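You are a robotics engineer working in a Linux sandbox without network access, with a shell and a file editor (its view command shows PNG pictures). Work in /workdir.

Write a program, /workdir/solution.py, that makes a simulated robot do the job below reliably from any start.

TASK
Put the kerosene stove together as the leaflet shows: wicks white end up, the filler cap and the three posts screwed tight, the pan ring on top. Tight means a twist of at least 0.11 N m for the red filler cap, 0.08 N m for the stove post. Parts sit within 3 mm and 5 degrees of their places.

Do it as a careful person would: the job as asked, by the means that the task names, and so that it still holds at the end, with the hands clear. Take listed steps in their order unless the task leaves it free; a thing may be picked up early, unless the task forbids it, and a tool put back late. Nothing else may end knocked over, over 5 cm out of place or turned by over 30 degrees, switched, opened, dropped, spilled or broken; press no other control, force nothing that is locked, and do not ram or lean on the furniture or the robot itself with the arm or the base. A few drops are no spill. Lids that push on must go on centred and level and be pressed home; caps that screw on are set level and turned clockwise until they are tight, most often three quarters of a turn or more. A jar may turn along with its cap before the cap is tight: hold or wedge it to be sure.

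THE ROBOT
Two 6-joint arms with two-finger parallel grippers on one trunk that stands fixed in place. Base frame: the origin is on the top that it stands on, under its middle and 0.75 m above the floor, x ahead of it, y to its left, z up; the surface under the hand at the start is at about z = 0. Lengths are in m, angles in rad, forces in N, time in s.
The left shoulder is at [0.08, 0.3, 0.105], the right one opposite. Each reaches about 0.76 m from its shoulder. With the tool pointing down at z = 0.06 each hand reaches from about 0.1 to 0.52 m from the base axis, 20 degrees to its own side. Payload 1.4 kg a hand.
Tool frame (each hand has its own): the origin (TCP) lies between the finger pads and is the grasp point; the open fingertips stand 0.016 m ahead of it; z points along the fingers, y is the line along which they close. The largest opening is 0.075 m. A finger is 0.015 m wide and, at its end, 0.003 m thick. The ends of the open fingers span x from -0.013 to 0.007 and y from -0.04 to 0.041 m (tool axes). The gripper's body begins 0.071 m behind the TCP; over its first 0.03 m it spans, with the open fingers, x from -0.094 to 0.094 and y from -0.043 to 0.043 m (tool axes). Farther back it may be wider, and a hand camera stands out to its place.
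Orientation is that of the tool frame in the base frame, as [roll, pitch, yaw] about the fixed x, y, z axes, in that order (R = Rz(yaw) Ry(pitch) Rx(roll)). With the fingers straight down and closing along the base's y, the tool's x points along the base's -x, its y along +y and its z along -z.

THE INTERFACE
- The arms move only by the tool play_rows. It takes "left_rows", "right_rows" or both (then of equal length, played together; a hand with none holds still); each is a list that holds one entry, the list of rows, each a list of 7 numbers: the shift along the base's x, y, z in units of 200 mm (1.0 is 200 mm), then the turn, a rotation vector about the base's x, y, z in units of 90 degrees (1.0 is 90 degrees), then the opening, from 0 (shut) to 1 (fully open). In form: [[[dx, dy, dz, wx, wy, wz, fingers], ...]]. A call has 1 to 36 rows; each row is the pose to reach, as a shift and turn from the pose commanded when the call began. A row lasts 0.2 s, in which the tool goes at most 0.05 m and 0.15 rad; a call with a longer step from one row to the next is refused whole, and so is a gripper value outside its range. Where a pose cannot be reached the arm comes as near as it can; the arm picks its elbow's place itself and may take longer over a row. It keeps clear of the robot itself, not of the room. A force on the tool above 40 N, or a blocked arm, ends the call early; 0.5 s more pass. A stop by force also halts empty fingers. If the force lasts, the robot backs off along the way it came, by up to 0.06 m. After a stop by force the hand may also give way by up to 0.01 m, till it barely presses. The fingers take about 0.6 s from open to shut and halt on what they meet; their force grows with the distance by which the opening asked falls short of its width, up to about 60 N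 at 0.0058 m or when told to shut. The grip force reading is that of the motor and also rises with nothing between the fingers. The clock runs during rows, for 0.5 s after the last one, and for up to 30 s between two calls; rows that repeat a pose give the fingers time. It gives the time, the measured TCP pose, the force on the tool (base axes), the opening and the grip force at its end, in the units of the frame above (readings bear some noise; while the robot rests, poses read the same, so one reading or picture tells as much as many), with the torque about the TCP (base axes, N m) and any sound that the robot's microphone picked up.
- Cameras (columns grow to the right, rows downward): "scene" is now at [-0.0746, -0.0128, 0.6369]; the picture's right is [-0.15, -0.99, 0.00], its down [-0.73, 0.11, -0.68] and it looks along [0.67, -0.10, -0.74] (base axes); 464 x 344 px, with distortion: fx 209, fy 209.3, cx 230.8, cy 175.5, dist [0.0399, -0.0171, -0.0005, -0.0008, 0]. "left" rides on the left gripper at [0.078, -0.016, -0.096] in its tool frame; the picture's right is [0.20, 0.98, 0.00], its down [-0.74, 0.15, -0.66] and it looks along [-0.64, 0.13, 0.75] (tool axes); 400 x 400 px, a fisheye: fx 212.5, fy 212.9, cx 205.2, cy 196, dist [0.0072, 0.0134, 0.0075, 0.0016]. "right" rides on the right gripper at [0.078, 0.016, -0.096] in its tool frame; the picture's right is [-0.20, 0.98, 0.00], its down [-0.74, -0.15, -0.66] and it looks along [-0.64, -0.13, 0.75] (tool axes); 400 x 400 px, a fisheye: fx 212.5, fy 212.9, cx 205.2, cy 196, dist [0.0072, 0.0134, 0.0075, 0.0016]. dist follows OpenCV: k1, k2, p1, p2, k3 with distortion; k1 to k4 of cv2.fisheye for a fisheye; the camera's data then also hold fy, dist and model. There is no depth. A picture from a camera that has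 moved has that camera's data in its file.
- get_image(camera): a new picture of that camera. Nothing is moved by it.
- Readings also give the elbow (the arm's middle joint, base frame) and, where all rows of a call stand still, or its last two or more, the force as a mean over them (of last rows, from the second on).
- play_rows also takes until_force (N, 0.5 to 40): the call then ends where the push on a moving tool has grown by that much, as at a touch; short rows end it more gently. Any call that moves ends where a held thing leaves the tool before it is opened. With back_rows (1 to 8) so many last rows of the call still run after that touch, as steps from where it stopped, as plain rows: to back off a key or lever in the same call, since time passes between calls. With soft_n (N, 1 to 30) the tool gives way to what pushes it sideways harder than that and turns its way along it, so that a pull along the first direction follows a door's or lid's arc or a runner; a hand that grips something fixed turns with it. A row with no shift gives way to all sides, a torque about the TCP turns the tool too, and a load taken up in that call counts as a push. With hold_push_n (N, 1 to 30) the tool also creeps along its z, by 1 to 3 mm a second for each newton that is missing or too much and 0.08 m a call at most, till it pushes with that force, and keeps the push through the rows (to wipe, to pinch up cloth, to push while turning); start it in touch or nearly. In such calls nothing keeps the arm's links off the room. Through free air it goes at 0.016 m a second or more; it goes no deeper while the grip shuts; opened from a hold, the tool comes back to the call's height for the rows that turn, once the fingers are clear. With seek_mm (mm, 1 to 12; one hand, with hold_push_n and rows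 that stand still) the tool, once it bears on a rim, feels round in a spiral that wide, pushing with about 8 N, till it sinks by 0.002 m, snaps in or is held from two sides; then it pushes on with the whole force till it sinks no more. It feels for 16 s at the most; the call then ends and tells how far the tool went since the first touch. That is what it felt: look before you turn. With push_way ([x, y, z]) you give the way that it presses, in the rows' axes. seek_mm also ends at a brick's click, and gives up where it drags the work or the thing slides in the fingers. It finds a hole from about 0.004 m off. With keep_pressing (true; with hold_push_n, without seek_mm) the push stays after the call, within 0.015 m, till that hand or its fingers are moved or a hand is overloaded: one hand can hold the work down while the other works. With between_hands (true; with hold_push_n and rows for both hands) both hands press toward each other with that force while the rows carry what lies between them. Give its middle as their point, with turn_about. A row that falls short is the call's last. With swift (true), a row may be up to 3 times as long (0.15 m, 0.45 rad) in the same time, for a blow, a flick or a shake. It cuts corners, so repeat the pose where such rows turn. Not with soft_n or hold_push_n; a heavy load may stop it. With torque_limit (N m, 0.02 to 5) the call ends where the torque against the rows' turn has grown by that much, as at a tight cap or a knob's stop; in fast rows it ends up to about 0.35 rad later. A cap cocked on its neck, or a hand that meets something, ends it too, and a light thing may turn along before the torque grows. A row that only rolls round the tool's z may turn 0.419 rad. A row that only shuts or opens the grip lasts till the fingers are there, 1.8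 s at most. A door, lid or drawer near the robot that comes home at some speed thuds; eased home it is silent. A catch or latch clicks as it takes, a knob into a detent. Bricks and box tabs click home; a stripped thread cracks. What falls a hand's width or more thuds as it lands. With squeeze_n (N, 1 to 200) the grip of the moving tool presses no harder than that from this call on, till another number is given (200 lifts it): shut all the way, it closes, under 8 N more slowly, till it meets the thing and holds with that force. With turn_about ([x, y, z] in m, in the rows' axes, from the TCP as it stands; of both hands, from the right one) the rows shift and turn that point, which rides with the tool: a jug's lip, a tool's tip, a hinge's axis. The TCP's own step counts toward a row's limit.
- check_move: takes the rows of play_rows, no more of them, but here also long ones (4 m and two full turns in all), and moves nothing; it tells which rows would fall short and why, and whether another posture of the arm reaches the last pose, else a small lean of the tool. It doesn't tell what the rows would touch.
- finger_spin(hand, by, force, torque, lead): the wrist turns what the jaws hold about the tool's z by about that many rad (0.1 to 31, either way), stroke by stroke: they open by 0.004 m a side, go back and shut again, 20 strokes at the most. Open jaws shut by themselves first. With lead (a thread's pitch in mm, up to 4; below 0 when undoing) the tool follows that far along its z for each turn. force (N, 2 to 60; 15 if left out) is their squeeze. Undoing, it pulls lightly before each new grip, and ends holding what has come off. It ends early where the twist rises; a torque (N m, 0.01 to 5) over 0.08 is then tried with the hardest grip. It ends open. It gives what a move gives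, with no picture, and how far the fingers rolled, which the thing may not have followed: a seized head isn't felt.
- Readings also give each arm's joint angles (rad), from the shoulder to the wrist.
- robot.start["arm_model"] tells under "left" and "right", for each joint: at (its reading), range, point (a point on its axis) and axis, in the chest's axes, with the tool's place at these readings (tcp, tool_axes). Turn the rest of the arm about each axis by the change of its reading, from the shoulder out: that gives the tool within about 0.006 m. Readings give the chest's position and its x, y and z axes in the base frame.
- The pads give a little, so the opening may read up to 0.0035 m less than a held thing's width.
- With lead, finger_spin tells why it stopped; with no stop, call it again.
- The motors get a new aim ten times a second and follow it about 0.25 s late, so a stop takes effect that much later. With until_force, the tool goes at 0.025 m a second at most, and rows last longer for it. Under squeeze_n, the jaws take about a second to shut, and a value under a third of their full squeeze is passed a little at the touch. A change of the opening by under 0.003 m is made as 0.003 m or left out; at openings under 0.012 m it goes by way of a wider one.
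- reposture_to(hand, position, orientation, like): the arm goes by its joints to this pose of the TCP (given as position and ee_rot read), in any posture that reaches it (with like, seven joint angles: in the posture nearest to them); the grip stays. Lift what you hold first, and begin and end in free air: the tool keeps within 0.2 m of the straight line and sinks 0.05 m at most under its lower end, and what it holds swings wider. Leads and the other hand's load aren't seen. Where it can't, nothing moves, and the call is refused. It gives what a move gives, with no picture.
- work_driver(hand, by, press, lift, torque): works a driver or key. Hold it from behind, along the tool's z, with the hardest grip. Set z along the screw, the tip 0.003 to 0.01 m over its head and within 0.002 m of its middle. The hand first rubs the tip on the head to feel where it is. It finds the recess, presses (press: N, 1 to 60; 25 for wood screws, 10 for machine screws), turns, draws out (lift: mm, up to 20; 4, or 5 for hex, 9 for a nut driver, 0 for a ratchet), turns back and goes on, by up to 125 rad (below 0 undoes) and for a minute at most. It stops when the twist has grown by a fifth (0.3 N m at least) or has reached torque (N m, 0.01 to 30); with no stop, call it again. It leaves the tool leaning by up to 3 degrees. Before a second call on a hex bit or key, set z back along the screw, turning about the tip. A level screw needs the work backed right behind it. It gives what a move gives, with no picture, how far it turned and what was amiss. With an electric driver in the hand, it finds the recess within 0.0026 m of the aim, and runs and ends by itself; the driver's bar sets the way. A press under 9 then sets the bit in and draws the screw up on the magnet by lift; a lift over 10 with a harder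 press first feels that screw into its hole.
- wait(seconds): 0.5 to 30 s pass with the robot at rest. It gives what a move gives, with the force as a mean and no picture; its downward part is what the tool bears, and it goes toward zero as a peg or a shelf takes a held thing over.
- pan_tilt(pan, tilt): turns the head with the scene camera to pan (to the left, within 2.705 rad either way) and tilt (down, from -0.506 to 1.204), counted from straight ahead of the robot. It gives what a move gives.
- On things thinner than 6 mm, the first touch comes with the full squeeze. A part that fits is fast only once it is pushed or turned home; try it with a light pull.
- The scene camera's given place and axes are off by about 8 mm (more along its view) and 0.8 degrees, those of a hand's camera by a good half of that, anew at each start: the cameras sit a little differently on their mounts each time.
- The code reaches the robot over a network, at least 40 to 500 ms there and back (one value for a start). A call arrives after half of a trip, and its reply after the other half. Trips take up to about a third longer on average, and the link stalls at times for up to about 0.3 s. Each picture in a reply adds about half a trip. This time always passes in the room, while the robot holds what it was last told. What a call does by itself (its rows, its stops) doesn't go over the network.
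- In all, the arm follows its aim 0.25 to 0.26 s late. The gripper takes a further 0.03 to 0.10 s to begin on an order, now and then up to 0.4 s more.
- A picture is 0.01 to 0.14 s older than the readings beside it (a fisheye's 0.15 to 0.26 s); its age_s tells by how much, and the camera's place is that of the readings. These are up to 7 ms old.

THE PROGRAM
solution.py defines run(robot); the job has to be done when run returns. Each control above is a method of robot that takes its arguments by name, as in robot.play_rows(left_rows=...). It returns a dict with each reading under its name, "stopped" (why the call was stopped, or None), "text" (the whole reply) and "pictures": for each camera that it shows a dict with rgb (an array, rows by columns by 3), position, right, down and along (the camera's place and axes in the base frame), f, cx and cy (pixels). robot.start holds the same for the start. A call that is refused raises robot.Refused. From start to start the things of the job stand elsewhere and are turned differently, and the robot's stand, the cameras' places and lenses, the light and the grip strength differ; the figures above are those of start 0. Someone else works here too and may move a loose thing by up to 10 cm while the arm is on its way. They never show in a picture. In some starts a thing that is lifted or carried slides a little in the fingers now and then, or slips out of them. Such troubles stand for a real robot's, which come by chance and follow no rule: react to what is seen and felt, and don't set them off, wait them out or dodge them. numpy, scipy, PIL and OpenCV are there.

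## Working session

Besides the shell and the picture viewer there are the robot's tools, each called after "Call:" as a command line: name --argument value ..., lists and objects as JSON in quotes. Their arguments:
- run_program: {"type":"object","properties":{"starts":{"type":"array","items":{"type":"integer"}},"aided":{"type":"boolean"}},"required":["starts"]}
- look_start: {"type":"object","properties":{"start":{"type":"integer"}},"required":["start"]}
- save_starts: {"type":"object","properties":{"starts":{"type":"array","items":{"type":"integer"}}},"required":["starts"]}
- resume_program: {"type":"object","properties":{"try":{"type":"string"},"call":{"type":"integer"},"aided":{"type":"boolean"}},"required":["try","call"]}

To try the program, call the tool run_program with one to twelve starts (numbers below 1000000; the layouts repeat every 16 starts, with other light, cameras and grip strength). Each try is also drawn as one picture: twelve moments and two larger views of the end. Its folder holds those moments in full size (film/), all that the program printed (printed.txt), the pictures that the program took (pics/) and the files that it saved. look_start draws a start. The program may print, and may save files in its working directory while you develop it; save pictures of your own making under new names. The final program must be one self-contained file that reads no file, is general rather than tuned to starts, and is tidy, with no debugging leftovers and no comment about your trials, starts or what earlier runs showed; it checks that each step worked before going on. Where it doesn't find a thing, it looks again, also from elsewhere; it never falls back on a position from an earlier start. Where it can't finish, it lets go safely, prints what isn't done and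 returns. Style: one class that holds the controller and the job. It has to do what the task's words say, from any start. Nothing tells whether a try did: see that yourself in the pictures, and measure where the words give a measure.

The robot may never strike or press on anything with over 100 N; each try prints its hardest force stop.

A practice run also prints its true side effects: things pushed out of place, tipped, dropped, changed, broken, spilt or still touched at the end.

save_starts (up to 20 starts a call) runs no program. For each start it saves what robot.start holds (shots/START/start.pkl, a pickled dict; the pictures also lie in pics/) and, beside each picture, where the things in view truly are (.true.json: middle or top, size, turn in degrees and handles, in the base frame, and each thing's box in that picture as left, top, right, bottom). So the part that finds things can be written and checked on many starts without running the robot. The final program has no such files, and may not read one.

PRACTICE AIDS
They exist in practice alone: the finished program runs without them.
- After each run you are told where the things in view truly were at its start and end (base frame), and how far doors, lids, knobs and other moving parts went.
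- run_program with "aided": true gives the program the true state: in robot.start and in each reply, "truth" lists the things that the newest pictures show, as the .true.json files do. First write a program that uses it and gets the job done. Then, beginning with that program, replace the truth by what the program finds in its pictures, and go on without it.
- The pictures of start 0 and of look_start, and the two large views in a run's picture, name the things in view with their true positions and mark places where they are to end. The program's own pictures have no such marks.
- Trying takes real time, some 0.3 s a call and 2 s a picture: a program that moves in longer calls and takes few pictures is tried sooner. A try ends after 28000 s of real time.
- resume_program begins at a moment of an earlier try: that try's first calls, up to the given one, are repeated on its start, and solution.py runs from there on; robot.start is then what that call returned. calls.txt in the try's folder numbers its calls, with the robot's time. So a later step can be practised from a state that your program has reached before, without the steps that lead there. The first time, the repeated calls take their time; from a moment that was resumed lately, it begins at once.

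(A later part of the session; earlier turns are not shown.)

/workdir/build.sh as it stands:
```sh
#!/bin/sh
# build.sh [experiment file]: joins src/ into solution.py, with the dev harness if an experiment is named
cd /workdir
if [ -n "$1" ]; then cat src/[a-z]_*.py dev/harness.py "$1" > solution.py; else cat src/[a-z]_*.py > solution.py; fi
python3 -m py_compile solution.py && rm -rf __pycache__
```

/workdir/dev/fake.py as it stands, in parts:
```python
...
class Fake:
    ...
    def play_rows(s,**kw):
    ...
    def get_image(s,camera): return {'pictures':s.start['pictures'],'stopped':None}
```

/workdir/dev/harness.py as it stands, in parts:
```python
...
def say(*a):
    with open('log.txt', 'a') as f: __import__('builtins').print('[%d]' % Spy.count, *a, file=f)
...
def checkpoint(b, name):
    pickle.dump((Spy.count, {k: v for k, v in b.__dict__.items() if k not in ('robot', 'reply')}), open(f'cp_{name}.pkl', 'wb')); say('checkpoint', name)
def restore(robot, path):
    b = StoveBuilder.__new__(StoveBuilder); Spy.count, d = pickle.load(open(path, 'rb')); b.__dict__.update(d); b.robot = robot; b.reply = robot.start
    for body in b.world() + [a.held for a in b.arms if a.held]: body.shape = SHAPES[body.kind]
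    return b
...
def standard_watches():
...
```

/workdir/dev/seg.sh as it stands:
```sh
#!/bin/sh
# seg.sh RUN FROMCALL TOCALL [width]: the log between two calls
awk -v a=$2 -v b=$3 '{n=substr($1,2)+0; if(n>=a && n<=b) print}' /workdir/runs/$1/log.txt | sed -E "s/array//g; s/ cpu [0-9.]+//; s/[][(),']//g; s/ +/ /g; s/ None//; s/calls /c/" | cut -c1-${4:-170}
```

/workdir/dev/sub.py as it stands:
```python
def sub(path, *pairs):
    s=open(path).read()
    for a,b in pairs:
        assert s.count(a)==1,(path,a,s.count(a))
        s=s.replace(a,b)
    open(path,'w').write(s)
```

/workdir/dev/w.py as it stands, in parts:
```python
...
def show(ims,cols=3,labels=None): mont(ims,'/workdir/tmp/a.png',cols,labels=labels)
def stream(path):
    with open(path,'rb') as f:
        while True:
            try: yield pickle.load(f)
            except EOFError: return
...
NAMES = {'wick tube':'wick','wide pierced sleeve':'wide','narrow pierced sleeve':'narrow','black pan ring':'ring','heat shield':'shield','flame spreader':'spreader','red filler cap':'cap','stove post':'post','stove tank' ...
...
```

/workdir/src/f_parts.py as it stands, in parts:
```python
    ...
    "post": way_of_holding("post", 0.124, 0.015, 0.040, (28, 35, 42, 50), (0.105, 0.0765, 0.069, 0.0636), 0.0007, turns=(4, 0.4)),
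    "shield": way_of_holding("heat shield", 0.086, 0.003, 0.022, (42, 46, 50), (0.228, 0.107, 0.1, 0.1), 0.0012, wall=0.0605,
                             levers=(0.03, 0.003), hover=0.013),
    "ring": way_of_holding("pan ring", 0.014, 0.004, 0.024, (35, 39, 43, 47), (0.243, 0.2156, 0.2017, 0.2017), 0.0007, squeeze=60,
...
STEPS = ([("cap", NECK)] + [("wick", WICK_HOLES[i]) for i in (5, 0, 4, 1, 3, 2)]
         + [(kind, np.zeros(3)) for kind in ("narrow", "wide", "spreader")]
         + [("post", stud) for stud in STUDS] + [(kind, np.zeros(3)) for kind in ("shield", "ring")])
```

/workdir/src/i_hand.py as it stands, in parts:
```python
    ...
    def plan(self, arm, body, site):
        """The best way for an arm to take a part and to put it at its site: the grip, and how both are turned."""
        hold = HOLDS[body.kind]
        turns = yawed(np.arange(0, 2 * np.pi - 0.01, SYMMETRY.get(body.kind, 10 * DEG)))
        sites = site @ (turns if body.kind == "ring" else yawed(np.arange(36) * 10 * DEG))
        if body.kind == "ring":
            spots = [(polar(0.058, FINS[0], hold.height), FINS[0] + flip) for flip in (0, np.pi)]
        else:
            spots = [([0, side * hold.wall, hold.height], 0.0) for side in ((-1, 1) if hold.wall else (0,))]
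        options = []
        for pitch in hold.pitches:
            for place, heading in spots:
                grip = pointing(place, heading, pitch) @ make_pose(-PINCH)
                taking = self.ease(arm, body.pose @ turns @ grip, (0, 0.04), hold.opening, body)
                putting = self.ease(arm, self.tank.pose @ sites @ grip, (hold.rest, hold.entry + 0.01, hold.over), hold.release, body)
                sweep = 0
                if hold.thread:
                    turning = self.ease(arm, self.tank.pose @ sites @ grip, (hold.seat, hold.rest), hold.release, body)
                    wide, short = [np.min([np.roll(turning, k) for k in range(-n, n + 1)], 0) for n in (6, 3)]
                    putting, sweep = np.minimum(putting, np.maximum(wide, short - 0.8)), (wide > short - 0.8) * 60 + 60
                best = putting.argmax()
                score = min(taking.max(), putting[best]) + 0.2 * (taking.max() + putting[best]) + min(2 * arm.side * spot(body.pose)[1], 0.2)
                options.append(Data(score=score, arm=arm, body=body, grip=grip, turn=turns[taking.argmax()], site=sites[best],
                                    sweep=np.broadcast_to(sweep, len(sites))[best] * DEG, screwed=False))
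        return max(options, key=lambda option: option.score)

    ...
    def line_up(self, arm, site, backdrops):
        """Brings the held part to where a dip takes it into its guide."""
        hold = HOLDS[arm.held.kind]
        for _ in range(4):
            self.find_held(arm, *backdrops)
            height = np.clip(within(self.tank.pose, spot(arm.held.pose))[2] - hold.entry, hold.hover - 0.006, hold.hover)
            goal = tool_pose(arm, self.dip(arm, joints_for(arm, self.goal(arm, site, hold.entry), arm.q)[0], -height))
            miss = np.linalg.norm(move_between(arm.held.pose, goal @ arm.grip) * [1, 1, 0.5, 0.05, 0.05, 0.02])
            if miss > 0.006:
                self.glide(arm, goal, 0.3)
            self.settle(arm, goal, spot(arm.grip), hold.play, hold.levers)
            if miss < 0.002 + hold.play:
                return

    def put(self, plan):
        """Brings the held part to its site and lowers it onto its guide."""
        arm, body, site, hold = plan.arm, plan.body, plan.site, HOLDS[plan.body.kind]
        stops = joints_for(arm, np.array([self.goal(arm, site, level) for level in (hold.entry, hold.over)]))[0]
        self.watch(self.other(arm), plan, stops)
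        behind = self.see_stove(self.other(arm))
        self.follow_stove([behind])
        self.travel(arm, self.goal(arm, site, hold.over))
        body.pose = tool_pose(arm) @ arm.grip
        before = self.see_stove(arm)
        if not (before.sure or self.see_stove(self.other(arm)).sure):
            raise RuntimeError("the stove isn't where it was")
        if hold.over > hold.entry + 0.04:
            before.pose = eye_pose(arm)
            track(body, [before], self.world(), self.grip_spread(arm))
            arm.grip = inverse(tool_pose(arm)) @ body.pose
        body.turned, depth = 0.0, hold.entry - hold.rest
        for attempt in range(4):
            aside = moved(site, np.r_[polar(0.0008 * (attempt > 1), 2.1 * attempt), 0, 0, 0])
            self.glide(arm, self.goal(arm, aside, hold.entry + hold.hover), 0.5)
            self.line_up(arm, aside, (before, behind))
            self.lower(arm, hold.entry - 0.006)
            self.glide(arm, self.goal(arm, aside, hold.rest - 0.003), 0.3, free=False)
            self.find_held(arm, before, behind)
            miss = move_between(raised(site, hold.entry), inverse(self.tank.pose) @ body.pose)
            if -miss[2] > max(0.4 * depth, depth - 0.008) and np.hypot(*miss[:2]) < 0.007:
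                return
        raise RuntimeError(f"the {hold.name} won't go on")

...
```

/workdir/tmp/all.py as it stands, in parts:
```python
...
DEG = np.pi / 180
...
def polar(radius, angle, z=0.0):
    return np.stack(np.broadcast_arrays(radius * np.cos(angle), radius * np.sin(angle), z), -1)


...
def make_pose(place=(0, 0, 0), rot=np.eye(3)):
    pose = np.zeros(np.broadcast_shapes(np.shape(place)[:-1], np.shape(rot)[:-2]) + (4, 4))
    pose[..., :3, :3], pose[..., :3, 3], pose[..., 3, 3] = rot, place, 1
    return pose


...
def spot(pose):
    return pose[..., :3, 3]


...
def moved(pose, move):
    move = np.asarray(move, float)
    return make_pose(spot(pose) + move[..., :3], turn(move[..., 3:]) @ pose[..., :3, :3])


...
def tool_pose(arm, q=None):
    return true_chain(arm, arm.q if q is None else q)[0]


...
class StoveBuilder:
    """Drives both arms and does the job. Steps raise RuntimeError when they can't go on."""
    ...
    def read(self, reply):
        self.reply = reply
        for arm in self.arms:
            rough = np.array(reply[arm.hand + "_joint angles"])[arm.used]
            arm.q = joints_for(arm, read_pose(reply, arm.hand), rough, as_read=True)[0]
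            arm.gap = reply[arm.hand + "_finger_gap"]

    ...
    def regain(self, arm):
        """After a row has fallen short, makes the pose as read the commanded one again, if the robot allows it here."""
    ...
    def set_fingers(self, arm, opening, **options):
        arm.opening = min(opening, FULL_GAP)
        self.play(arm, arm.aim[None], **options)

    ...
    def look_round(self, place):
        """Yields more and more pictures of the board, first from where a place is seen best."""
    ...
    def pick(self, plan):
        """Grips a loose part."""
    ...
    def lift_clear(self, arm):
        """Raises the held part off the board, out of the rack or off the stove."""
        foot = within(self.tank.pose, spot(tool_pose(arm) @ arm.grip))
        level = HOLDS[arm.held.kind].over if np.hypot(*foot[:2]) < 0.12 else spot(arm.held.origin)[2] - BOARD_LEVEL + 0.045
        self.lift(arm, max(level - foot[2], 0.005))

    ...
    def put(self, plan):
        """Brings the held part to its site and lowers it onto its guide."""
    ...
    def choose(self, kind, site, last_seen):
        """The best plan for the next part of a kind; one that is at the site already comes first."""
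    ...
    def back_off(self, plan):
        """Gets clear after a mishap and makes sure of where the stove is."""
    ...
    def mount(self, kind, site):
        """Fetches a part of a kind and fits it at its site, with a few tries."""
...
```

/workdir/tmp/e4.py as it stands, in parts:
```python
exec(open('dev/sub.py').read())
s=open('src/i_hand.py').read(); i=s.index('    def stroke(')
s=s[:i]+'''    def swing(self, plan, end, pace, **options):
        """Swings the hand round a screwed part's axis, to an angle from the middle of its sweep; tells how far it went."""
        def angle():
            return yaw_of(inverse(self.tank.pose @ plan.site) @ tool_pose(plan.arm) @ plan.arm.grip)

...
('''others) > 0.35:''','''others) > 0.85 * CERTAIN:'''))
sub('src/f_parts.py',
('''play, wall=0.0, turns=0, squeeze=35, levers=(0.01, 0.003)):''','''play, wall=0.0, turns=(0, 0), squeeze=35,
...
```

```bash
cd /workdir && python3 - <<'EOF'
exec(open('dev/sub.py').read())
sub('src/i_hand.py',
("""        for attempt in range(4):
            aside = moved(site, np.r_[polar(0.0008 * (attempt > 1), 2.1 * attempt), 0, 0, 0])
""","""        for _ in range(4):
            aside = moved(site, np.r_[polar(0.0004 * min(plan.tries, 4), 2.4 * plan.tries), 0, 0, 0])
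            plan.tries += 1
"""),
("* DEG, screwed=False))","* DEG, screwed=False, tries=0))"))
EOF
cat dev/g12.py; python3 dev/g12.py 016 | cut -c1-200; cat dev/g13.py;  python3 dev/g13.py 016 | cut -c1-220 | head -50
```

```text
import sys,re,glob
for f in sorted(glob.glob(f'/workdir/runs/{sys.argv[1]}*/log.txt')):
    outs=[]
    for l in open(f,errors='ignore'):
        if 'PICK cap' in l or 'PICK post' in l: w=l.split(); outs.append([w[3][0]+w[4][0]+w[w.index('sweep')+1]])
        m=re.search(r" stroke .*\((True|False), (-?\d+), '([FX])', (\d+)",l)
        if m: outs[-1].append(f"{'x'*(m[3]=='X')}{m[2]}{'' if m[1]=='True' else '!(%s)'%m[4]}")
    print(f.split('/')[-2][9:],' | '.join(' '.join(o) for o in outs))
48 cr60 60 60 4!(1167) x59 59 58 59 59 x58 | pr60 30!(1433) x22 x22 | pl120 63!(1445) x23 x23 | pr120 39!(1426) x23 x23
50 cl60 60 59 15!(1177) x58 x58 | pr60 27!(1437) x23 x23 | pl120 69!(1441) x24 x23 | pr120 121 2!(1503) x23 32!(1558) x22 x23
52 cr60 60 60 44!(1208) x59 x59 | pr120 56!(1437) x23 x23 | pl120 62!(1437) x23 x23 | pr120 59!(1434) x23 x22
53 cl60 59 8!(1108) x59 59 10!(1235) x59 59 59 59 x59 | pr60 30!(1442) x23 x23 | pl120 69!(1449) x23 x23 | pr120 53!(1434) x23 x23
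55 cl60 22!(1067) x59 x58 | pr60 33!(1431) x22 x22 | pl120 65!(1442) x23 x23 | pr120 66!(1447) x22 x23
56 cl60 | cr60 | cl60 | cr60 | cl60 | cl60 | cl60
57 cl60 59 4!(1104) x58 18!(1181) x59 x58 | pl60 35!(1429) x22 x22 | pr60 32!(1451) x23 x23 | pl60 34!(1424) x22 x23
58 cl60 23!(1059) x59 x58 | pl60 59 6!(1459) x23 2!(1485) x23 2!(1511) x23 2!(1536) x23 2!(1562) x23 x23 | pl120 62!(1441) x23 x23 | pr120 59!(1439) x23 x23
59 cl120 43!(1059) x60 x58 | pl120 65!(1443) x23 x23 | pr60 30!(1432) x23 x23 | pr60 9!(1421) x22 59 60 59 x23
60 cl60 60 11!(1115) x58 x59 | pl60 33!(1447) x23 x23 | pr60 33!(1427) x22 x22 | pr120 120 3!(1498) x22 2!(1524) x22 2!(1549) x23 2!(1574) x23 x23
62 cl60 59 22!(1119) x58 x58 | pl60 35!(1431) x22 x22 | pr120 63!(1446) x23 x23 | pr120 120 2!(1507) x22 2!(1533) x23 3!(1558) x23 9!(1590) x23 x23
63 cl120 34 119 20!(1185) x58 x58 | pl120 65!(1439) x22 x22 | pr60 32!(1437) x23 x23 | pr60 20!(1438) x23 x23
exec(open('/workdir/dev/w.py').read())
for run in sorted(glob.glob(f'/workdir/runs/{sys.argv[1]}*')):
    run=os.path.basename(run); S=stream(f'/workdir/runs/{run}/log.pkl'); next(S); print(run)
    last=None; pend=None
    def near(T):
        tk=[t for t in T if t['name']=='stove tank']
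        if not tk: return None
        tk=tk[0]; out={'tank':(np.round(np.array(tk['centre'][:2])*1000).tolist(),tk['yaw'])}
        for t in T:
            d=np.array(t['centre'][:2])-tk['centre'][:2]
            if NAMES.get(t['name']) in('cap','post') and np.hypot(*d)<.11: out[NAMES[t['name']]+str(round(np.arctan2(d[1],d[0])/DEG/60)%6)]=(round(t['foot_top_z'][0]*1000-9),t['yaw'],t['tilt'])
        return out
    for n,name,kw,o in S:
        if kw.get('swift') and pend is None: pend=(n,last)
        if o.get('truth') and name=='get_image':
            x=near(o['truth'])
            if x:
                last=x
                if pend:
                    print('  ',pend[0],n,{k:(pend[1].get(k),x[k]) for k in x if pend[1].get(k)!=x[k]}); pend=None
016_start48
   53 108 {'tank': (([320.0, -50.0], -90.0), ([320.0, -49.0], -91.0)), 'cap3': ((66, -28.0, 0), (60, -31.0, 0))}
   350 405 {'tank': (([321.0, -49.0], -90.0), ([320.0, -49.0], -90.0)), 'post0': ((69, -111.0, 0), (64, -109.0, 0))}
   431 462 {'tank': (([322.0, -50.0], -91.0), ([322.0, -49.0], -91.0)), 'cap3': ((60, -31.0, 0), (60, -32.0, 0)), 'post2': ((69, -80.0, 0), (64, -82.0, 0)), 'post0': ((64, -109.0, 0), (64, -110.0, 0))}
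   493 524 {'tank': (([324.0, -49.0], -91.0), ([321.0, -48.0], -92.0)), 'cap3': ((60, -31.0, 0), (60, -33.0, 0)), 'post2': ((64, -82.0, 0), (64, -83.0, 0)), 'post4': ((69, -112.0, 0), (64, -111.0, 0)), 'post0': ((64, -10
016_start50
   53 100 {'tank': (([320.0, 0.0], -90.0), ([320.0, -1.0], -89.0)), 'cap3': ((66, -22.0, 0), (60, -21.0, 0))}
   386 441 {'tank': (([322.0, -1.0], -89.0), ([321.0, -1.0], -89.0)), 'post0': ((69, -100.0, 0), (64, -99.0, 0))}
   481 512 {'tank': (([319.0, -4.0], -88.0), ([320.0, -4.0], -88.0)), 'post2': ((69, -81.0, 0), (64, -83.0, 0))}
   564 601 {'tank': (([320.0, -2.0], -88.0), ([317.0, -3.0], -90.0)), 'cap3': ((60, -20.0, 0), (60, -22.0, 0)), 'post2': ((64, -83.0, 0), (64, -85.0, 0)), 'post4': ((69, -107.0, 0), (64, -108.0, 0)), 'post0': ((64, -98.0
016_start52
   51 98 {'tank': (([320.0, -50.0], -90.0), ([318.0, -47.0], -92.0)), 'cap3': ((66, -32.0, 0), (60, -33.0, 0))}
   336 367 {'tank': (([320.0, -47.0], -91.0), ([318.0, -47.0], -91.0)), 'post0': ((69, -112.0, 0), (64, -110.0, 0))}
   391 422 {'tank': (([318.0, -48.0], -91.0), ([318.0, -47.0], -91.0)), 'post2': ((69, -81.0, 0), (64, -82.0, 0)), 'post0': ((64, -110.0, 0), (64, -111.0, 0))}
   447 478 {'tank': (([320.0, -47.0], -91.0), ([317.0, -46.0], -93.0)), 'cap3': ((60, -32.0, 0), (60, -34.0, 0)), 'post2': ((64, -81.0, 0), (64, -83.0, 0)), 'post4': ((69, -112.0, 0), (64, -112.0, 0)), 'post0': ((64, -11
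016_start53
   48 105 {'tank': (([320.0, 0.0], -90.0), ([319.0, 1.0], -90.0)), 'cap3': ((66, -22.0, 0), (60, -19.0, 0))}
   373 428 {'tank': (([320.0, 1.0], -90.0), ([319.0, 1.0], -90.0)), 'post0': ((69, -110.0, 0), (64, -108.0, 0))}
   467 498 {'tank': (([319.0, -2.0], -90.0), ([319.0, -1.0], -90.0)), 'post2': ((69, -81.0, 0), (64, -84.0, 0))}
   522 553 {'tank': (([320.0, -1.0], -90.0), ([319.0, -1.0], -90.0)), 'post4': ((69, -100.0, 0), (64, -98.0, 0)), 'post0': ((64, -108.0, 0), (64, -109.0, 0))}
016_start55
   50 93 {'tank': (([320.0, 0.0], -90.0), ([319.0, 0.0], -90.0)), 'cap3': ((66, -22.0, 0), (60, -20.0, 0))}
   397 452 {'tank': (([321.0, 0.0], -90.0), ([320.0, 0.0], -90.0)), 'post0': ((69, -110.0, 0), (64, -109.0, 0))}
   481 512 {'post2': ((69, -81.0, 0), (64, -83.0, 0))}
   546 577 {'tank': (([323.0, 1.0], -90.0), ([322.0, 1.0], -91.0)), 'cap3': ((60, -20.0, 0), (60, -21.0, 0)), 'post2': ((64, -82.0, 0), (64, -83.0, 0)), 'post4': ((69, -100.0, 0), (64, -101.0, 0)), 'post0': ((64, -109.0,
016_start56
   47 61 {}
   96 106 {}
016_start57
   51 100 {'tank': (([320.0, 0.0], -90.0), ([319.0, 0.0], -90.0)), 'cap3': ((66, -21.0, 0), (60, -20.0, 0))}
   394 449 {'post0': ((69, -71.0, 0), (64, -73.0, 0))}
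   478 533 {'tank': (([320.0, 0.0], -91.0), ([319.0, 0.0], -90.0)), 'post2': ((69, -90.0, 0), (64, -89.0, 0))}
   557 612 {'tank': (([319.0, -2.0], -89.0), ([319.0, -2.0], -90.0)), 'post4': ((69, -81.0, 0), (64, -81.0, 0))}
016_start58
   45 88 {'cap3': ((66, -21.0, 0), (60, -19.0, 0))}
   401 474 {'tank': (([321.0, 0.0], -90.0), ([321.0, 1.0], -90.0)), 'post0': ((69, -70.0, 3), (64, -102.0, 0))}
   503 534 {'tank': (([322.0, 0.0], -90.0), ([323.0, 0.0], -90.0)), 'post2': ((69, -80.0, 0), (64, -80.0, 0))}
   558 589 {'tank': (([324.0, 1.0], -90.0), ([322.0, 1.0], -91.0)), 'cap3': ((60, -19.0, 0), (60, -20.0, 0)), 'post0': ((64, -102.0, 0), (64, -103.0, 0)), 'post2': ((64, -80.0, 0), (64, -81.0, 0)), 'post4': ((69, -101.0,
016_start59
   49 74 {'cap3': ((66, -51.0, 0), (60, -49.0, 0))}
   448 479 {'tank': (([272.0, 0.0], -91.0), ([272.0, 1.0], -90.0)), 'cap3': ((60, -50.0, 0), (60, -49.0, 0)), 'post0': ((69, -80.0, 0), (64, -82.0, 0))}
   507 562 {'tank': (([272.0, 2.0], -91.0), ([270.0, 3.0], -90.0)), 'cap3': ((60, -50.0, 0), (60, -49.0, 0)), 'post0': ((64, -82.0, 0), (64, -81.0, 0)), 'post2': ((69, -91.0, 0), (64, -88.0, 0))}
   608 669 {'tank': (([270.0, 2.0], -90.0), ([268.0, 2.0], -90.0)), 'post0': ((64, -81.0, 0), (64, -82.0, 0)), 'post4': ((69, -98.0, 0), (64, -99.0, 0)), 'post2': ((64, -88.0, 0), (64, -89.0, 0))}
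016_start60
   54 99 {'tank': (([320.0, 50.0], -90.0), ([319.0, 51.0], -91.0)), 'cap3': ((66, -20.0, 0), (60, -18.0, 0))}
   413 468 {'tank': (([320.0, 51.0], -91.0), ([320.0, 52.0], -91.0)), 'cap3': ((60, -19.0, 0), (60, -18.0, 0)), 'post0': ((69, -61.0, 0), (64, -60.0, 0))}
   492 547 {'tank': (([321.0, 53.0], -91.0), ([319.0, 53.0], -90.0)), 'cap3': ((60, -19.0, 0), (60, -18.0, 0)), 'post0': ((64, -61.0, 0), (64, -60.0, 0)), 'post2': ((69, -91.0, 0), (64, -89.0, 0))}
   575 620 {'tank': (([319.0, 53.0], -90.0), ([318.0, 52.0], -90.0)), 'post4': ((70, -100.0, 1), (64, -102.0, 0))}
016_start62
   50 95 {'tank': (([320.0, 0.0], -90.0), ([319.0, 0.0], -90.0)), 'cap3': ((66, -20.0, 0), (60, -17.0, 0))}
```

```bash
cd /workdir && grep -H "isn't where it was\|slipped\|missed" runs/01[0-6]_*/printed.txt | sed 's/printed.txt//' | uniq -c | cut -c1-120; grep -h "!!" runs/016_*/log.txt | sed -E 's/^\[[0-9]+\] +//; s/[0-9.-]+/N/g' | cut -c1-150 | sort | uniq -c | sort -rn | head
```

```text
      1 runs/012_start10/:the post slipped out of the right hand
      1 runs/012_start11/:the filler cap isn't where it was; trying again
      1 runs/012_start12/:the filler cap slipped out of the left hand; trying again
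      1 runs/012_start15/:the post slipped out of the right hand; trying again
      1 runs/012_start15/:the post isn't where it was; trying again
      1 runs/012_start15/:the post slipped out of the right hand; trying again
      2 runs/012_start15/:the post isn't where it was; trying again
      1 runs/012_start4/:the filler cap slipped out of the right hand; trying again
      1 runs/012_start4/:the filler cap isn't where it was; trying again
      1 runs/012_start7/:the post slipped out of the right hand
      1 runs/012_start9/:the filler cap slipped out of the left hand; trying again
      1 runs/013_start16/:the wick isn't where it was
      1 runs/013_start18/:the wick isn't where it was
      1 runs/013_start19/:the stove isn't where it was
      2 runs/013_start20/:the wick isn't where it was
      1 runs/013_start20/:the left hand missed the wick
      1 runs/013_start20/:the wick isn't where it was
      3 runs/013_start21/:the stove isn't where it was
      1 runs/013_start22/:the wick isn't where it was
      1 runs/013_start22/:the left hand missed the wick
      1 runs/013_start22/:the wick isn't where it was
      1 runs/013_start22/:the right hand missed the wick
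      2 runs/013_start22/:the wick isn't where it was
      1 runs/013_start22/:the right hand missed the wick
      2 runs/013_start22/:the wick isn't where it was
      1 runs/013_start24/:the wick isn't where it was
      5 runs/013_start24/:the right hand missed the wick
      1 runs/013_start27/:the right hand missed the narrow sleeve
      1 runs/013_start27/:the heat shield slipped out of the left hand
      1 runs/013_start28/:the stove isn't where it was
      1 runs/013_start29/:the wick isn't where it was
      1 runs/015_start32/:the pan ring slipped out of the right hand
      6 runs/015_start36/:the post isn't where it was
      1 runs/015_start41/:the heat shield slipped out of the left hand
      5 runs/015_start43/:the post isn't where it was
      1 runs/016_start53/:the flame spreader isn't where it was
      5 runs/016_start56/:the filler cap isn't where it was
      1 runs/016_start59/:the flame spreader isn't where it was
     29 !! play_rows {'stopped': 'stopped in row N (right hand): the torque grew by the amount asked; the commanded pose is now the measured one', 'stopped in
     28 !! play_rows {'stopped': 'stopped in row N (left hand): the torque grew by the amount asked; the commanded pose is now the measured one', 'stopped in 
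      1 !! play_rows {'right hand out of reach, approached as far as the arm can': "row N (row N: the arm would meet the robot's body; short by N m and N rad)
      1 !! play_rows {'left hand out of reach, approached as far as the arm can': "row N (row N: the arm would meet the robot's body; short by N m and N rad)"
```

```bash
cd /workdir && cat > dev/g30.py <<'EOF'
exec(open('/workdir/dev/w.py').read())
for d in sorted(glob.glob('runs/01[356]_*')):
    S=stream(d+'/log.pkl'); st=next(S); T0=st.get('truth')
    if not T0: continue
    P0=[(t['name'],np.array(t['centre'])) for t in T0]; seen=[]; tank=[p for n,p in P0 if n=='stove tank'][0]; tcp=[]; ev=[]
    for n,name,kw,o in S:
        if 'left_position' in o: tcp=[np.array(o[h+'_position']) for h in ('left','right')]; gaps=[o[h+'_grasp_force'] for h in ('left','right')]
        for t in o.get('truth') or []:
            c=np.array(t['centre'])
            if t['name'] not in NAMES: continue
            if min([np.linalg.norm(c-p) for k,p in P0+seen if k==t['name']]+[1])<.012: continue
            if np.hypot(*(c-tank)[:2])<.12 and t['name']!='stove tank': continue
            if any(np.linalg.norm(c-p)<.11 and g>5 for p,g in zip(tcp,gaps)): continue
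            seen.append((t['name'],c)); k=min([p for k,p in P0 if k==t['name']] or [c],key=lambda p:np.linalg.norm(p-c)); ev.append('%s@%d %s tilt%d'%(NAMES[t['name']],n,((c-k)*1000).round(),t['tilt']))
    if ev: print(d[5:],ev[:5])
EOF
python3 dev/g30.py 2>&1 | cut -c1-260
```

```text
013_start16 ['wick@888 [ 90. -25. -52.] tilt90', 'wick@1377 [ 61.   6. -52.] tilt90']
013_start18 ['wick@431 [ 88.   2. -52.] tilt90', 'wick@1404 [ 49.  -6. -52.] tilt90']
013_start19 ['wick@139 [ 127. -314.  -28.] tilt33', 'wick@140 [  73. -341.  -52.] tilt90']
013_start20 ['wick@429 [ 94.   8. -52.] tilt90', 'wick@686 [ 92.  52. -52.] tilt90', 'wick@686 [ 56. -20. -52.] tilt90', 'wick@687 [ 114.  189. -356.] tilt90']
013_start22 ['wick@434 [ 45. -12. -52.] tilt90']
013_start27 ['wick@14 [ 0. 42.  0.] tilt0', 'narrow@219 [48. 29.  0.] tilt0', 'shield@539 [-12.   1.   0.] tilt0']
013_start29 ['wick@913 [ 45. -13. -52.] tilt90']
013_start31 ['wick@14 [ 0. 42.  0.] tilt0', 'post@379 [ 6. -7. 11.] tilt5', 'post@380 [ 18. -81. -69.] tilt90']
015_start36 ['post@404 [-29.  22. -69.] tilt90']
015_start41 ['shield@599 [  25. -171.   26.] tilt34']
015_start43 ['wick@14 [ 0. 42.  0.] tilt0', 'post@510 [-24.  16. -69.] tilt90']
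015_start47 ['wick@14 [ 0. 42.  0.] tilt0']
016_start53 ['spreader@317 [ 80. -17.   0.] tilt0']
016_start56 ['cap@56 [ 17. -35.   0.] tilt180', 'cap@101 [ 31. -68.   7.] tilt90']
016_start59 ['spreader@385 [  1. -52.   0.] tilt0']
016_start63 ['wick@14 [ 0. 42.  0.] tilt0']
```

```bash
cd /workdir && ./dev/seg.sh 015_start41 590 612 170; cat > dev/g31.py <<'EOF'
exec(open('/workdir/dev/w.py').read())
S=stream('runs/015_start41/log.pkl'); next(S); ims=[]
for n,name,kw,o in S:
    if n>595 and name=='get_image' and len(ims)<6:
        T=[t for t in o.get('truth') or [] if t['name']=='heat shield']
        if T: print(n,{k:T[0][k] for k in T[0] if k!='box'}); ims.append(cv2.imdecode(o['pictures'][kw['camera']]['rgb'],1))
show(ims,3)
EOF
python3 dev/g31.py | cut -c1-250
```

```text
590 travel c1 left 5.2 -0.4 3.8 t 1538.5
592 glide c1 left True 1.1 2.5 -2.6 0.8 0.3 0.9
594 settle c2 0.2 1.3 -1.8 -0.4 0.9 2. 
595 set_fingers c1 left gap 0.0034 34.9
595 picked cert 0.69 69.7 321.9 0. 0. 0. -10.8 gap 0.0034 TRUE 56. 326. 0 tilt 1 
596 lift c1 left 0.045 z 0.132
597 travel c1 right -1.1 -0.1 6. t 1554.6
599 !! play_rows {stopped: stopped in row 11 left hand: the held thing left the tool; the commanded pose is now the measured one stopped in row 11 left hand: the held thi
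599 PRINT the heat shield slipped out of the left hand
600 set_fingers c1 left gap 0.0129 0.0
601 lift c1 left 0.04 z 0.366
602 travel c1 left 1.1 -0.5 2.2 t 1566.7
603 travel c1 right 1.2 -1. -1.4 t 1570.8
605 find_stove c4 305.1 -10.9 9. 0. 0. 0.8 reg 241/292 226/292
606 travel c1 left 1.1 1.1 0.6 t 1575.6
608 travel c1 left -1.3 -1.1 2. t 1579.0
610 travel c1 left 0.9 1.5 -1.7 t 1583.4
612 travel c1 left 0.4 -3. -2.5 t 1587.7
598 {'name': 'heat shield', 'centre': [0.371, 0.324, 0.091], 'size': [0.124, 0.124, 0.094], 'yaw': 7.0, 'tilt': 2, 'foot_top_z': [0.041, 0.142]}
604 {'name': 'heat shield', 'centre': [0.41, 0.149, 0.082], 'size': [0.124, 0.124, 0.094], 'yaw': -20.0, 'tilt': 34, 'foot_top_z': [0.002, 0.162]}
605 {'name': 'heat shield', 'centre': [0.41, 0.149, 0.082], 'size': [0.124, 0.124, 0.094], 'yaw': -20.0, 'tilt': 34, 'foot_top_z': [0.002, 0.162]}
607 {'name': 'heat shield', 'centre': [0.41, 0.149, 0.082], 'size': [0.124, 0.124, 0.094], 'yaw': -20.0, 'tilt': 34, 'foot_top_z': [0.002, 0.162]}
609 {'name': 'heat shield', 'centre': [0.41, 0.149, 0.082], 'size': [0.124, 0.124, 0.094], 'yaw': -20.0, 'tilt': 34, 'foot_top_z': [0.002, 0.162]}
611 {'name': 'heat shield', 'centre': [0.41, 0.149, 0.082], 'size': [0.124, 0.124, 0.094], 'yaw': -20.0, 'tilt': 34, 'foot_top_z': [0.002, 0.162]}
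```

View /workdir/tmp/a.png

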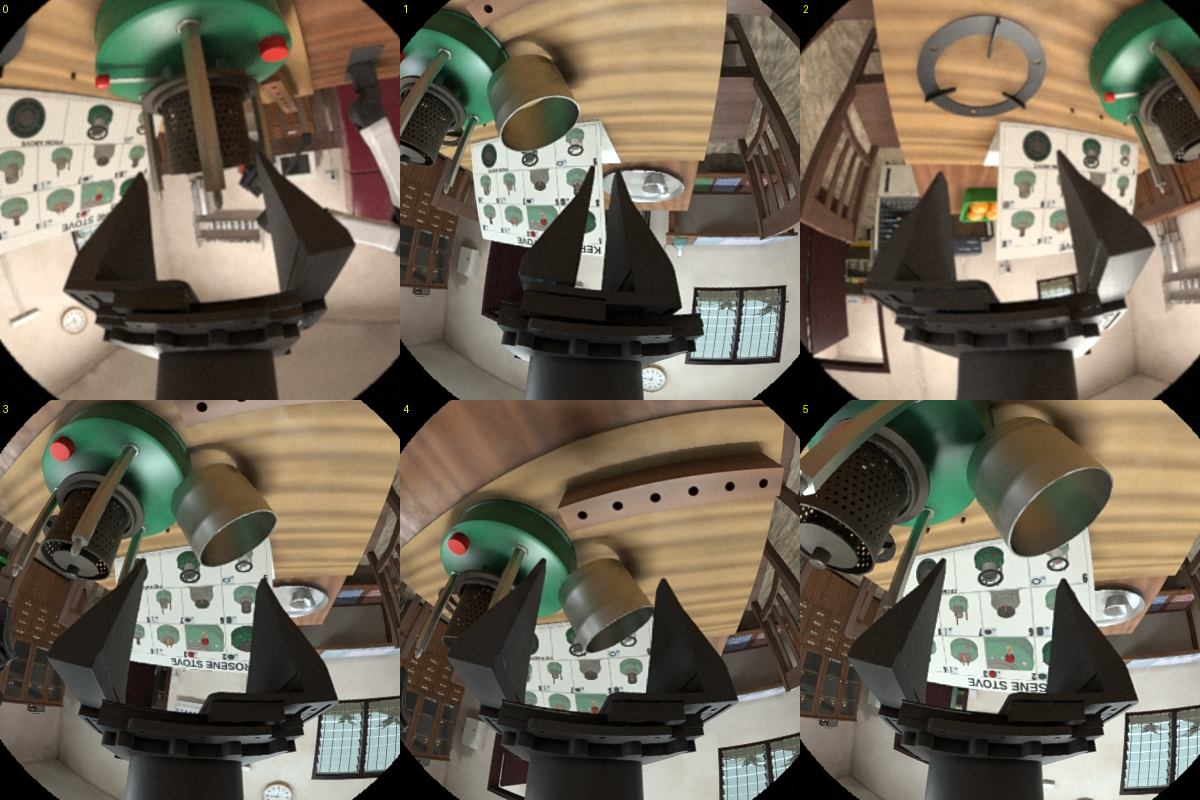

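```bash
cd /workdir && python3 - <<'EOF'
exec(open('dev/sub.py').read())
sub('src/f_parts.py',("""wall=0.0605,
                             levers=""","""wall=0.0605,
                             squeeze=60, levers="""))
EOF
grep -n checkpoint runs/016_start52/log.txt | tail -3; sed -n '478,481p' runs/016_start52/calls.txt | cut -c1-120
cat > dev/drop.py <<'EOF'
def experiment(robot):
    standard_watches()
    todo = open('/workdir/tmp/todo.txt').read().split('\n'); open('/workdir/tmp/todo.txt', 'w').write('\n'.join(todo[1:]))
    run, step, share, mode = todo[0].split(); share = float(share); say('TODO', todo[0])
    b = restore(robot, f'/workdir/runs/{run}/cp_step{step}.pkl'); kind = STEPS[int(step)][0]
    follow = StoveBuilder.follow; done = []
    def weak(self, arm, path, pace, **k):
        if arm.held and pace == 1.5 and not done:
            done.append(1); n = max(2, int(share * len(path)))
            follow(self, arm, path[:n], pace)
            try: follow(self, arm, path[n - 1:], pace, squeeze_n=1)
            except RuntimeError: say('slipped by itself'); raise
            self.set_fingers(arm, 0.01); arm.held = None; raise RuntimeError('let fall')
        return follow(self, arm, path, pace, **k)
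    StoveBuilder.follow = weak
    if mode == 'look':
        plan = b.choose(kind, np.eye(4), spot(b.tank.pose)); b.pick(plan); b.lift_clear(plan.arm)
        try: b.put(plan)
        except RuntimeError as e: say(e)
        place = spot(tool_pose(plan.arm)); say('dropped at', place); b.back_off(plan); checkpoint(b, 'dropped'); robot.get_image(camera='scene')
        for views in b.look_round(place):
            if len(views) == 7: break
        print([t for t in robot.truth if NAMES.get(t['name']) == kind])
    else:
        for kind, place in STEPS[int(step):int(step) + int(mode)]: b.mount(kind, make_pose(place * [1, 1, 0]))
EOF
./build.sh dev/drop.py; printf '016_start52 13 0.3 look\n016_start52 13 0.45 look\n016_start52 13 0.6 look\n016_start52 13 0.75 look\n016_start52 13 0.9 look\n' > tmp/todo.txt
```

```text
324:[423] checkpoint step12
362:[479] checkpoint step13
383:[504] checkpoint step14
478 1266.7 s get_image
479 1267.1 s get_image
480 1273.4 s play_rows
481 1273.5 s get_image
```

Call:
resume_program --try "016_start52" --call 479 --aided true

```text
start 52: the program ran to its end; ended at 1332 s after 30 calls; force stops 0; side effects: none; picture: runs/017_start52/film.png
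truly, at the start (base frame, m): stove tank middle [0.32, -0.05, 0.064], turned -90.0 degrees; wick tube middle [0.26, 0.12, 0.066], turned -90.0 degrees; wick tube middle [0.26, 0.162, 0.066], turned -90.0 degrees; wick tube middle [0.26, 0.33, 0.066], turned -90.0 degrees; wick tube middle [0.26, 0.204, 0.066], turned -90.0 degrees; wick tube middle [0.26, 0.246, 0.066], turned -90.0 degrees; wide pierced sleeve middle [0.27, -0.405, 0.052], turned 0.0 degrees; wick tube middle [0.26, 0.288, 0.066], turned -90.0 degrees; narrow pierced sleeve middle [0.255, -0.295, 0.052], turned 0.0 degrees; black pan ring middle [0.44, -0.325, 0.02], turned -90.0 degrees; heat shield middle [0.38, 0.269, 0.056], turned 4.0 degrees; flame spreader middle [0.23, -0.215, 0.022], turned 0.0 degrees; red filler cap middle [0.365, 0.135, 0.017], turned 0.0 degrees; stove post middle [0.487, 0.03, 0.085], turned -90.0 degrees; stove post middle [0.487, -0.05, 0.085], turned -90.0 degrees; stove post middle [0.487, -0.13, 0.085], turned -90.0 degrees
truly, at the end (base frame, m): stove tank middle [0.317, -0.046, 0.064], turned -93.0 degrees; wide pierced sleeve middle [0.32, -0.046, 0.153], turned 58.0 degrees; black pan ring middle [0.44, -0.325, 0.02], turned -90.0 degrees; heat shield middle [0.329, -0.049, 0.16], turned -33.0 degrees; flame spreader middle [0.315, -0.045, 0.2], turned 56.0 degrees; red filler cap middle [0.22, -0.042, 0.077], turned -34.0 degrees; stove post middle [0.276, 0.034, 0.149], turned -83.0 degrees; stove post middle [0.269, -0.122, 0.149], turned -112.0 degrees; stove post middle [0.407, -0.05, 0.149], turned -112.0 degrees; kerosene stove board middle [0.465, -0.05, 0.029], turned -90.0 degrees
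[{'name': 'heat shield', 'centre': [0.329, -0.049, 0.16], 'size': [0.124, 0.124, 0.094], 'yaw': -33.0, 'tilt': 5, 'foot_top_z': [0.107, 0.214]}]
calls 509 pics 12 real 117 cpu 5 MB 225
```

```bash
ls -d /workdir/runs/017*
```

```text
/workdir/runs/017_start52
```

```bash
cd /workdir && ./dev/seg.sh 017_start52 479 509 170 | head -30
```

```text
479 === PICK shield left score 0.05 pitch 50 az -20 -50 sweep 0 53. 318.3 0. t 1267.1
480 travel c1 left -0.6 -0.8 2.4 t 1272.6
482 glide c1 left True -1. -0.7 -4.7 0.6 0.4 0.3
482 settle c0 -1. -0.7 -2.8 0.6 0.4 0.3
483 set_fingers c1 left gap 0.003 50.9
483 picked cert 0.68 53.5 318.8 0.4 0.1 0. -16.4 gap 0.003 TRUE 55. 319. -1 tilt 2 
484 lift c1 left 0.045 z 0.129
485 travel c1 right -0.9 0.8 1.9 t 1284.2
489 set_fingers c1 left gap 0.0093 0.1
489 let fall
489 dropped at 0.2762 -0.0864 0.3196
490 travel c1 left 3.6 1.2 8.3 t 1298.0
491 travel c1 right -0.3 1.6 -4.4 t 1301.7
493 find_stove c4 329.2 -57.9 9. 0. 0. -3.6 reg 668/773 219/314 379/559
493 checkpoint dropped
495 travel c1 right 4.2 3.2 -0.5 t 1306.5
497 travel c1 right 2.8 3.4 1.5 t 1309.7
499 travel c1 right -0.3 1.5 -3.8 t 1313.2
501 travel c1 right 1.4 -0.4 -0.9 t 1317.5
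502 travel c1 left -0.8 -0.8 -0.1 t 1321.7
504 travel c1 left 1.6 -1.9 3.2 t 1324.8
506 travel c1 right 0.2 0.2 4. t 1328.0
508 travel c1 left 4.1 0.2 -0.6 t 1331.4
509 PRINT {name: heat shield centre: 0.329 -0.049 0.16 size: 0.124 0.124 0.094 yaw: -33.0 tilt: 5 foot_top_z: 0.107 0.214}
509 PRINT c509 pics 12 real 117 MB 225
```

```bash
cd /workdir && python3 - <<'EOF'
exec(open('dev/sub.py').read())
sub('dev/drop.py',("""            done.append(1); n = max(2, int(share * len(path)))
            follow(self, arm, path[:n], pace)
            try: follow(self, arm, path[n - 1:], pace, squeeze_n=1)
            except RuntimeError: say('slipped by itself'); raise
            self.set_fingers(arm, 0.01); arm.held = None; raise RuntimeError('let fall')
""","""            done.append(1); real = self.robot
            def rows(**kw):
                R = kw[arm.hand + '_rows'][0]; n = int(share * len(R)); del R[n + 5:]
                for r in R[n:]: r[6] = 0.12
                say('rows', n, len(R)); o = real.play_rows(**kw); self.robot = real; self.read(o); arm.aim = arm.q; arm.opening = arm.ordered = 0.009; arm.held = None
                self.regain(arm); raise RuntimeError('let fall')
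            self.robot = Data(play_rows=rows, Refused=real.Refused)
"""))
EOF
./build.sh dev/drop.py; printf '016_start52 13 0.3 look\n016_start52 13 0.4 look\n016_start52 13 0.5 look\n016_start52 13 0.6 look\n016_start52 13 0.7 look\n' > tmp/todo.txt
```

```text
(no output)
```

Call:
resume_program --try "016_start52" --call 479 --aided true

```text
start 52: the program ran to its end; ended at 1328 s after 31 calls; force stops 0; side effects: none; picture: runs/018_start52/film.png
truly, at the start (base frame, m): stove tank middle [0.32, -0.05, 0.064], turned -90.0 degrees; wick tube middle [0.26, 0.12, 0.066], turned -90.0 degrees; wick tube middle [0.26, 0.162, 0.066], turned -90.0 degrees; wick tube middle [0.26, 0.33, 0.066], turned -90.0 degrees; wick tube middle [0.26, 0.204, 0.066], turned -90.0 degrees; wick tube middle [0.26, 0.246, 0.066], turned -90.0 degrees; wide pierced sleeve middle [0.27, -0.405, 0.052], turned 0.0 degrees; wick tube middle [0.26, 0.288, 0.066], turned -90.0 degrees; narrow pierced sleeve middle [0.255, -0.295, 0.052], turned 0.0 degrees; black pan ring middle [0.44, -0.325, 0.02], turned -90.0 degrees; heat shield middle [0.38, 0.269, 0.056], turned 4.0 degrees; flame spreader middle [0.23, -0.215, 0.022], turned 0.0 degrees; red filler cap middle [0.365, 0.135, 0.017], turned 0.0 degrees; stove post middle [0.487, 0.03, 0.085], turned -90.0 degrees; stove post middle [0.487, -0.05, 0.085], turned -90.0 degrees; stove post middle [0.487, -0.13, 0.085], turned -90.0 degrees
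truly, at the end (base frame, m): stove tank middle [0.317, -0.046, 0.064], turned -93.0 degrees; wide pierced sleeve middle [0.316, -0.046, 0.152], turned 59.0 degrees; narrow pierced sleeve middle [0.316, -0.046, 0.152], turned 64.0 degrees; black pan ring middle [0.44, -0.325, 0.02], turned -90.0 degrees; heat shield middle [0.411, 0.186, 0.056], turned 0.0 degrees; flame spreader middle [0.315, -0.045, 0.2], turned 56.0 degrees; red filler cap middle [0.22, -0.042, 0.077], turned -34.0 degrees; stove post middle [0.276, 0.034, 0.149], turned -83.0 degrees; stove post middle [0.269, -0.122, 0.149], turned -112.0 degrees; stove post middle [0.407, -0.05, 0.149], turned -112.0 degrees; kerosene stove board middle [0.465, -0.05, 0.029], turned -90.0 degrees
[{'name': 'heat shield', 'centre': [0.411, 0.186, 0.056], 'size': [0.124, 0.124, 0.094], 'yaw': 0.0, 'tilt': 0, 'foot_top_z': [0.009, 0.103]}]
calls 510 pics 12 real 106 cpu 4 MB 226
```

Call:
resume_program --try "016_start52" --call 479 --aided true

```text
start 52: the program ran to its end; ended at 1327 s after 29 calls; force stops 0; side effects: none; picture: runs/019_start52/film.png
truly, at the start (base frame, m): stove tank middle [0.32, -0.05, 0.064], turned -90.0 degrees; wick tube middle [0.26, 0.12, 0.066], turned -90.0 degrees; wick tube middle [0.26, 0.162, 0.066], turned -90.0 degrees; wick tube middle [0.26, 0.33, 0.066], turned -90.0 degrees; wick tube middle [0.26, 0.204, 0.066], turned -90.0 degrees; wick tube middle [0.26, 0.246, 0.066], turned -90.0 degrees; wide pierced sleeve middle [0.27, -0.405, 0.052], turned 0.0 degrees; wick tube middle [0.26, 0.288, 0.066], turned -90.0 degrees; narrow pierced sleeve middle [0.255, -0.295, 0.052], turned 0.0 degrees; black pan ring middle [0.44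, -0.325, 0.02], turned -90.0 degrees; heat shield middle [0.38, 0.269, 0.056], turned 4.0 degrees; flame spreader middle [0.23, -0.215, 0.022], turned 0.0 degrees; red filler cap middle [0.365, 0.135, 0.017], turned 0.0 degrees; stove post middle [0.487, 0.03, 0.085], turned -90.0 degrees; stove post middle [0.487, -0.05, 0.085], turned -90.0 degrees; stove post middle [0.487, -0.13, 0.085], turned -90.0 degrees
truly, at the end (base frame, m): stove tank middle [0.317, -0.046, 0.064], turned -93.0 degrees; wide pierced sleeve middle [0.316, -0.046, 0.152], turned 59.0 degrees; narrow pierced sleeve middle [0.316, -0.046, 0.152], turned 64.0 degrees; black pan ring middle [0.44, -0.325, 0.02], turned -90.0 degrees; heat shield middle [0.432, 0.133, 0.056], turned -4.0 degrees; flame spreader middle [0.315, -0.045, 0.2], turned 56.0 degrees; red filler cap middle [0.22, -0.042, 0.077], turned -34.0 degrees; stove post middle [0.276, 0.034, 0.149], turned -83.0 degrees; stove post middle [0.269, -0.122, 0.149], turned -112.0 degrees; stove post middle [0.407, -0.05, 0.149], turned -112.0 degrees; kerosene stove board middle [0.465, -0.05, 0.029], turned -90.0 degrees; kerosene stove leaflet middle [0.646, -0.056, 0.142], turned -90.0 degrees
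[{'name': 'heat shield', 'centre': [0.432, 0.133, 0.056], 'size': [0.124, 0.124, 0.094], 'yaw': -4.0, 'tilt': 0, 'foot_top_z': [0.009, 0.103]}]
calls 508 pics 12 real 86 cpu 3 MB 225
```

Call:
resume_program --try "016_start52" --call 479 --aided true

```text
start 52: the program ran to its end; ended at 1323 s after 28 calls; force stops 0; side effects: none; picture: runs/020_start52/film.png
truly, at the start (base frame, m): stove tank middle [0.32, -0.05, 0.064], turned -90.0 degrees; wick tube middle [0.26, 0.12, 0.066], turned -90.0 degrees; wick tube middle [0.26, 0.162, 0.066], turned -90.0 degrees; wick tube middle [0.26, 0.33, 0.066], turned -90.0 degrees; wick tube middle [0.26, 0.204, 0.066], turned -90.0 degrees; wick tube middle [0.26, 0.246, 0.066], turned -90.0 degrees; wide pierced sleeve middle [0.27, -0.405, 0.052], turned 0.0 degrees; wick tube middle [0.26, 0.288, 0.066], turned -90.0 degrees; narrow pierced sleeve middle [0.255, -0.295, 0.052], turned 0.0 degrees; black pan ring middle [0.44, -0.325, 0.02], turned -90.0 degrees; heat shield middle [0.38, 0.269, 0.056], turned 4.0 degrees; flame spreader middle [0.23, -0.215, 0.022], turned 0.0 degrees; red filler cap middle [0.365, 0.135, 0.017], turned 0.0 degrees; stove post middle [0.487, 0.03, 0.085], turned -90.0 degrees; stove post middle [0.487, -0.05, 0.085], turned -90.0 degrees; stove post middle [0.487, -0.13, 0.085], turned -90.0 degrees
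truly, at the end (base frame, m): stove tank middle [0.317, -0.046, 0.064], turned -93.0 degrees; wide pierced sleeve middle [0.316, -0.046, 0.152], turned 59.0 degrees; wick tube middle [0.28, -0.045, 0.099], turned -124.0 degrees; narrow pierced sleeve middle [0.316, -0.046, 0.152], turned 64.0 degrees; black pan ring middle [0.44, -0.325, 0.02], turned -90.0 degrees; heat shield middle [0.513, 0.175, 0.071], turned -35.0 degrees; flame spreader middle [0.315, -0.045, 0.2], turned 56.0 degrees; red filler cap middle [0.22, -0.042, 0.077], turned -34.0 degrees; stove post middle [0.276, 0.034, 0.149], turned -83.0 degrees; stove post middle [0.269, -0.122, 0.149], turned -112.0 degrees; stove post middle [0.407, -0.05, 0.149], turned -112.0 degrees; kerosene stove board middle [0.465, -0.05, 0.029], turned -90.0 degrees
[{'name': 'heat shield', 'centre': [0.513, 0.175, 0.071], 'size': [0.124, 0.124, 0.094], 'yaw': -35.0, 'tilt': 90, 'foot_top_z': [-0.014, 0.156]}]
calls 507 pics 12 real 83 cpu 3 MB 225
```

Call:
resume_program --try "016_start52" --call 479 --aided true

```text
start 52: the program ran to its end; ended at 1332 s after 33 calls; force stops 0; side effects: none; picture: runs/021_start52/film.png
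truly, at the start (base frame, m): stove tank middle [0.32, -0.05, 0.064], turned -90.0 degrees; wick tube middle [0.26, 0.12, 0.066], turned -90.0 degrees; wick tube middle [0.26, 0.162, 0.066], turned -90.0 degrees; wick tube middle [0.26, 0.33, 0.066], turned -90.0 degrees; wick tube middle [0.26, 0.204, 0.066], turned -90.0 degrees; wick tube middle [0.26, 0.246, 0.066], turned -90.0 degrees; wide pierced sleeve middle [0.27, -0.405, 0.052], turned 0.0 degrees; wick tube middle [0.26, 0.288, 0.066], turned -90.0 degrees; narrow pierced sleeve middle [0.255, -0.295, 0.052], turned 0.0 degrees; black pan ring middle [0.44, -0.325, 0.02], turned -90.0 degrees; heat shield middle [0.38, 0.269, 0.056], turned 4.0 degrees; flame spreader middle [0.23, -0.215, 0.022], turned 0.0 degrees; red filler cap middle [0.365, 0.135, 0.017], turned 0.0 degrees; stove post middle [0.487, 0.03, 0.085], turned -90.0 degrees; stove post middle [0.487, -0.05, 0.085], turned -90.0 degrees; stove post middle [0.487, -0.13, 0.085], turned -90.0 degrees
truly, at the end (base frame, m): stove tank middle [0.317, -0.046, 0.064], turned -93.0 degrees; wick tube middle [0.353, -0.048, 0.099], turned -73.0 degrees; wick tube middle [0.333, -0.078, 0.099], turned -134.0 degrees; wick tube middle [0.3, -0.014, 0.099], turned -136.0 degrees; wide pierced sleeve middle [0.316, -0.047, 0.152], turned 58.0 degrees; wick tube middle [0.28, -0.045, 0.099], turned -124.0 degrees; narrow pierced sleeve middle [0.316, -0.046, 0.152], turned 64.0 degrees; black pan ring middle [0.44, -0.325, 0.02], turned -90.0 degrees; heat shield middle [0.482, 0.231, 0.056], turned -63.0 degrees; flame spreader middle [0.315, -0.045, 0.2], turned 56.0 degrees; red filler cap middle [0.22, -0.042, 0.077], turned -34.0 degrees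; stove post middle [0.276, 0.034, 0.149], turned -83.0 degrees; stove post middle [0.269, -0.122, 0.149], turned -112.0 degrees; stove post middle [0.407, -0.05, 0.149], turned -112.0 degrees; kerosene stove board middle [0.465, -0.05, 0.029], turned -90.0 degrees; kerosene stove leaflet middle [0.65, -0.057, 0.142], turned -91.0 degrees
[{'name': 'heat shield', 'centre': [0.482, 0.231, 0.056], 'size': [0.124, 0.124, 0.094], 'yaw': -63.0, 'tilt': 180, 'foot_top_z': [0.009, 0.103]}]
calls 512 pics 12 real 97 cpu 3 MB 226
```

```bash
cd /workdir; grep -h "TODO\|dropped at\|rows" runs/0{18,19,20,21}_*/log.txt | cut -c1-100
```

```text
[0] TODO 016_start52 13 0.3 look
[488] rows 6 11
[490] dropped at [0.3578 0.0192 0.3535]
[0] TODO 016_start52 13 0.4 look
[486] rows 8 13
[487]   !! play_rows {'heard': 'thud'}
[488] dropped at [ 0.3185 -0.0403  0.3493]
[0] TODO 016_start52 13 0.5 look
[486] rows 10 15
[488] dropped at [ 0.2876 -0.0798  0.3289]
[0] TODO 016_start52 13 0.6 look
[490] rows 12 17
[491]   !! play_rows {'heard': 'thud'}
[492] dropped at [ 0.2758 -0.0925  0.3228]
```

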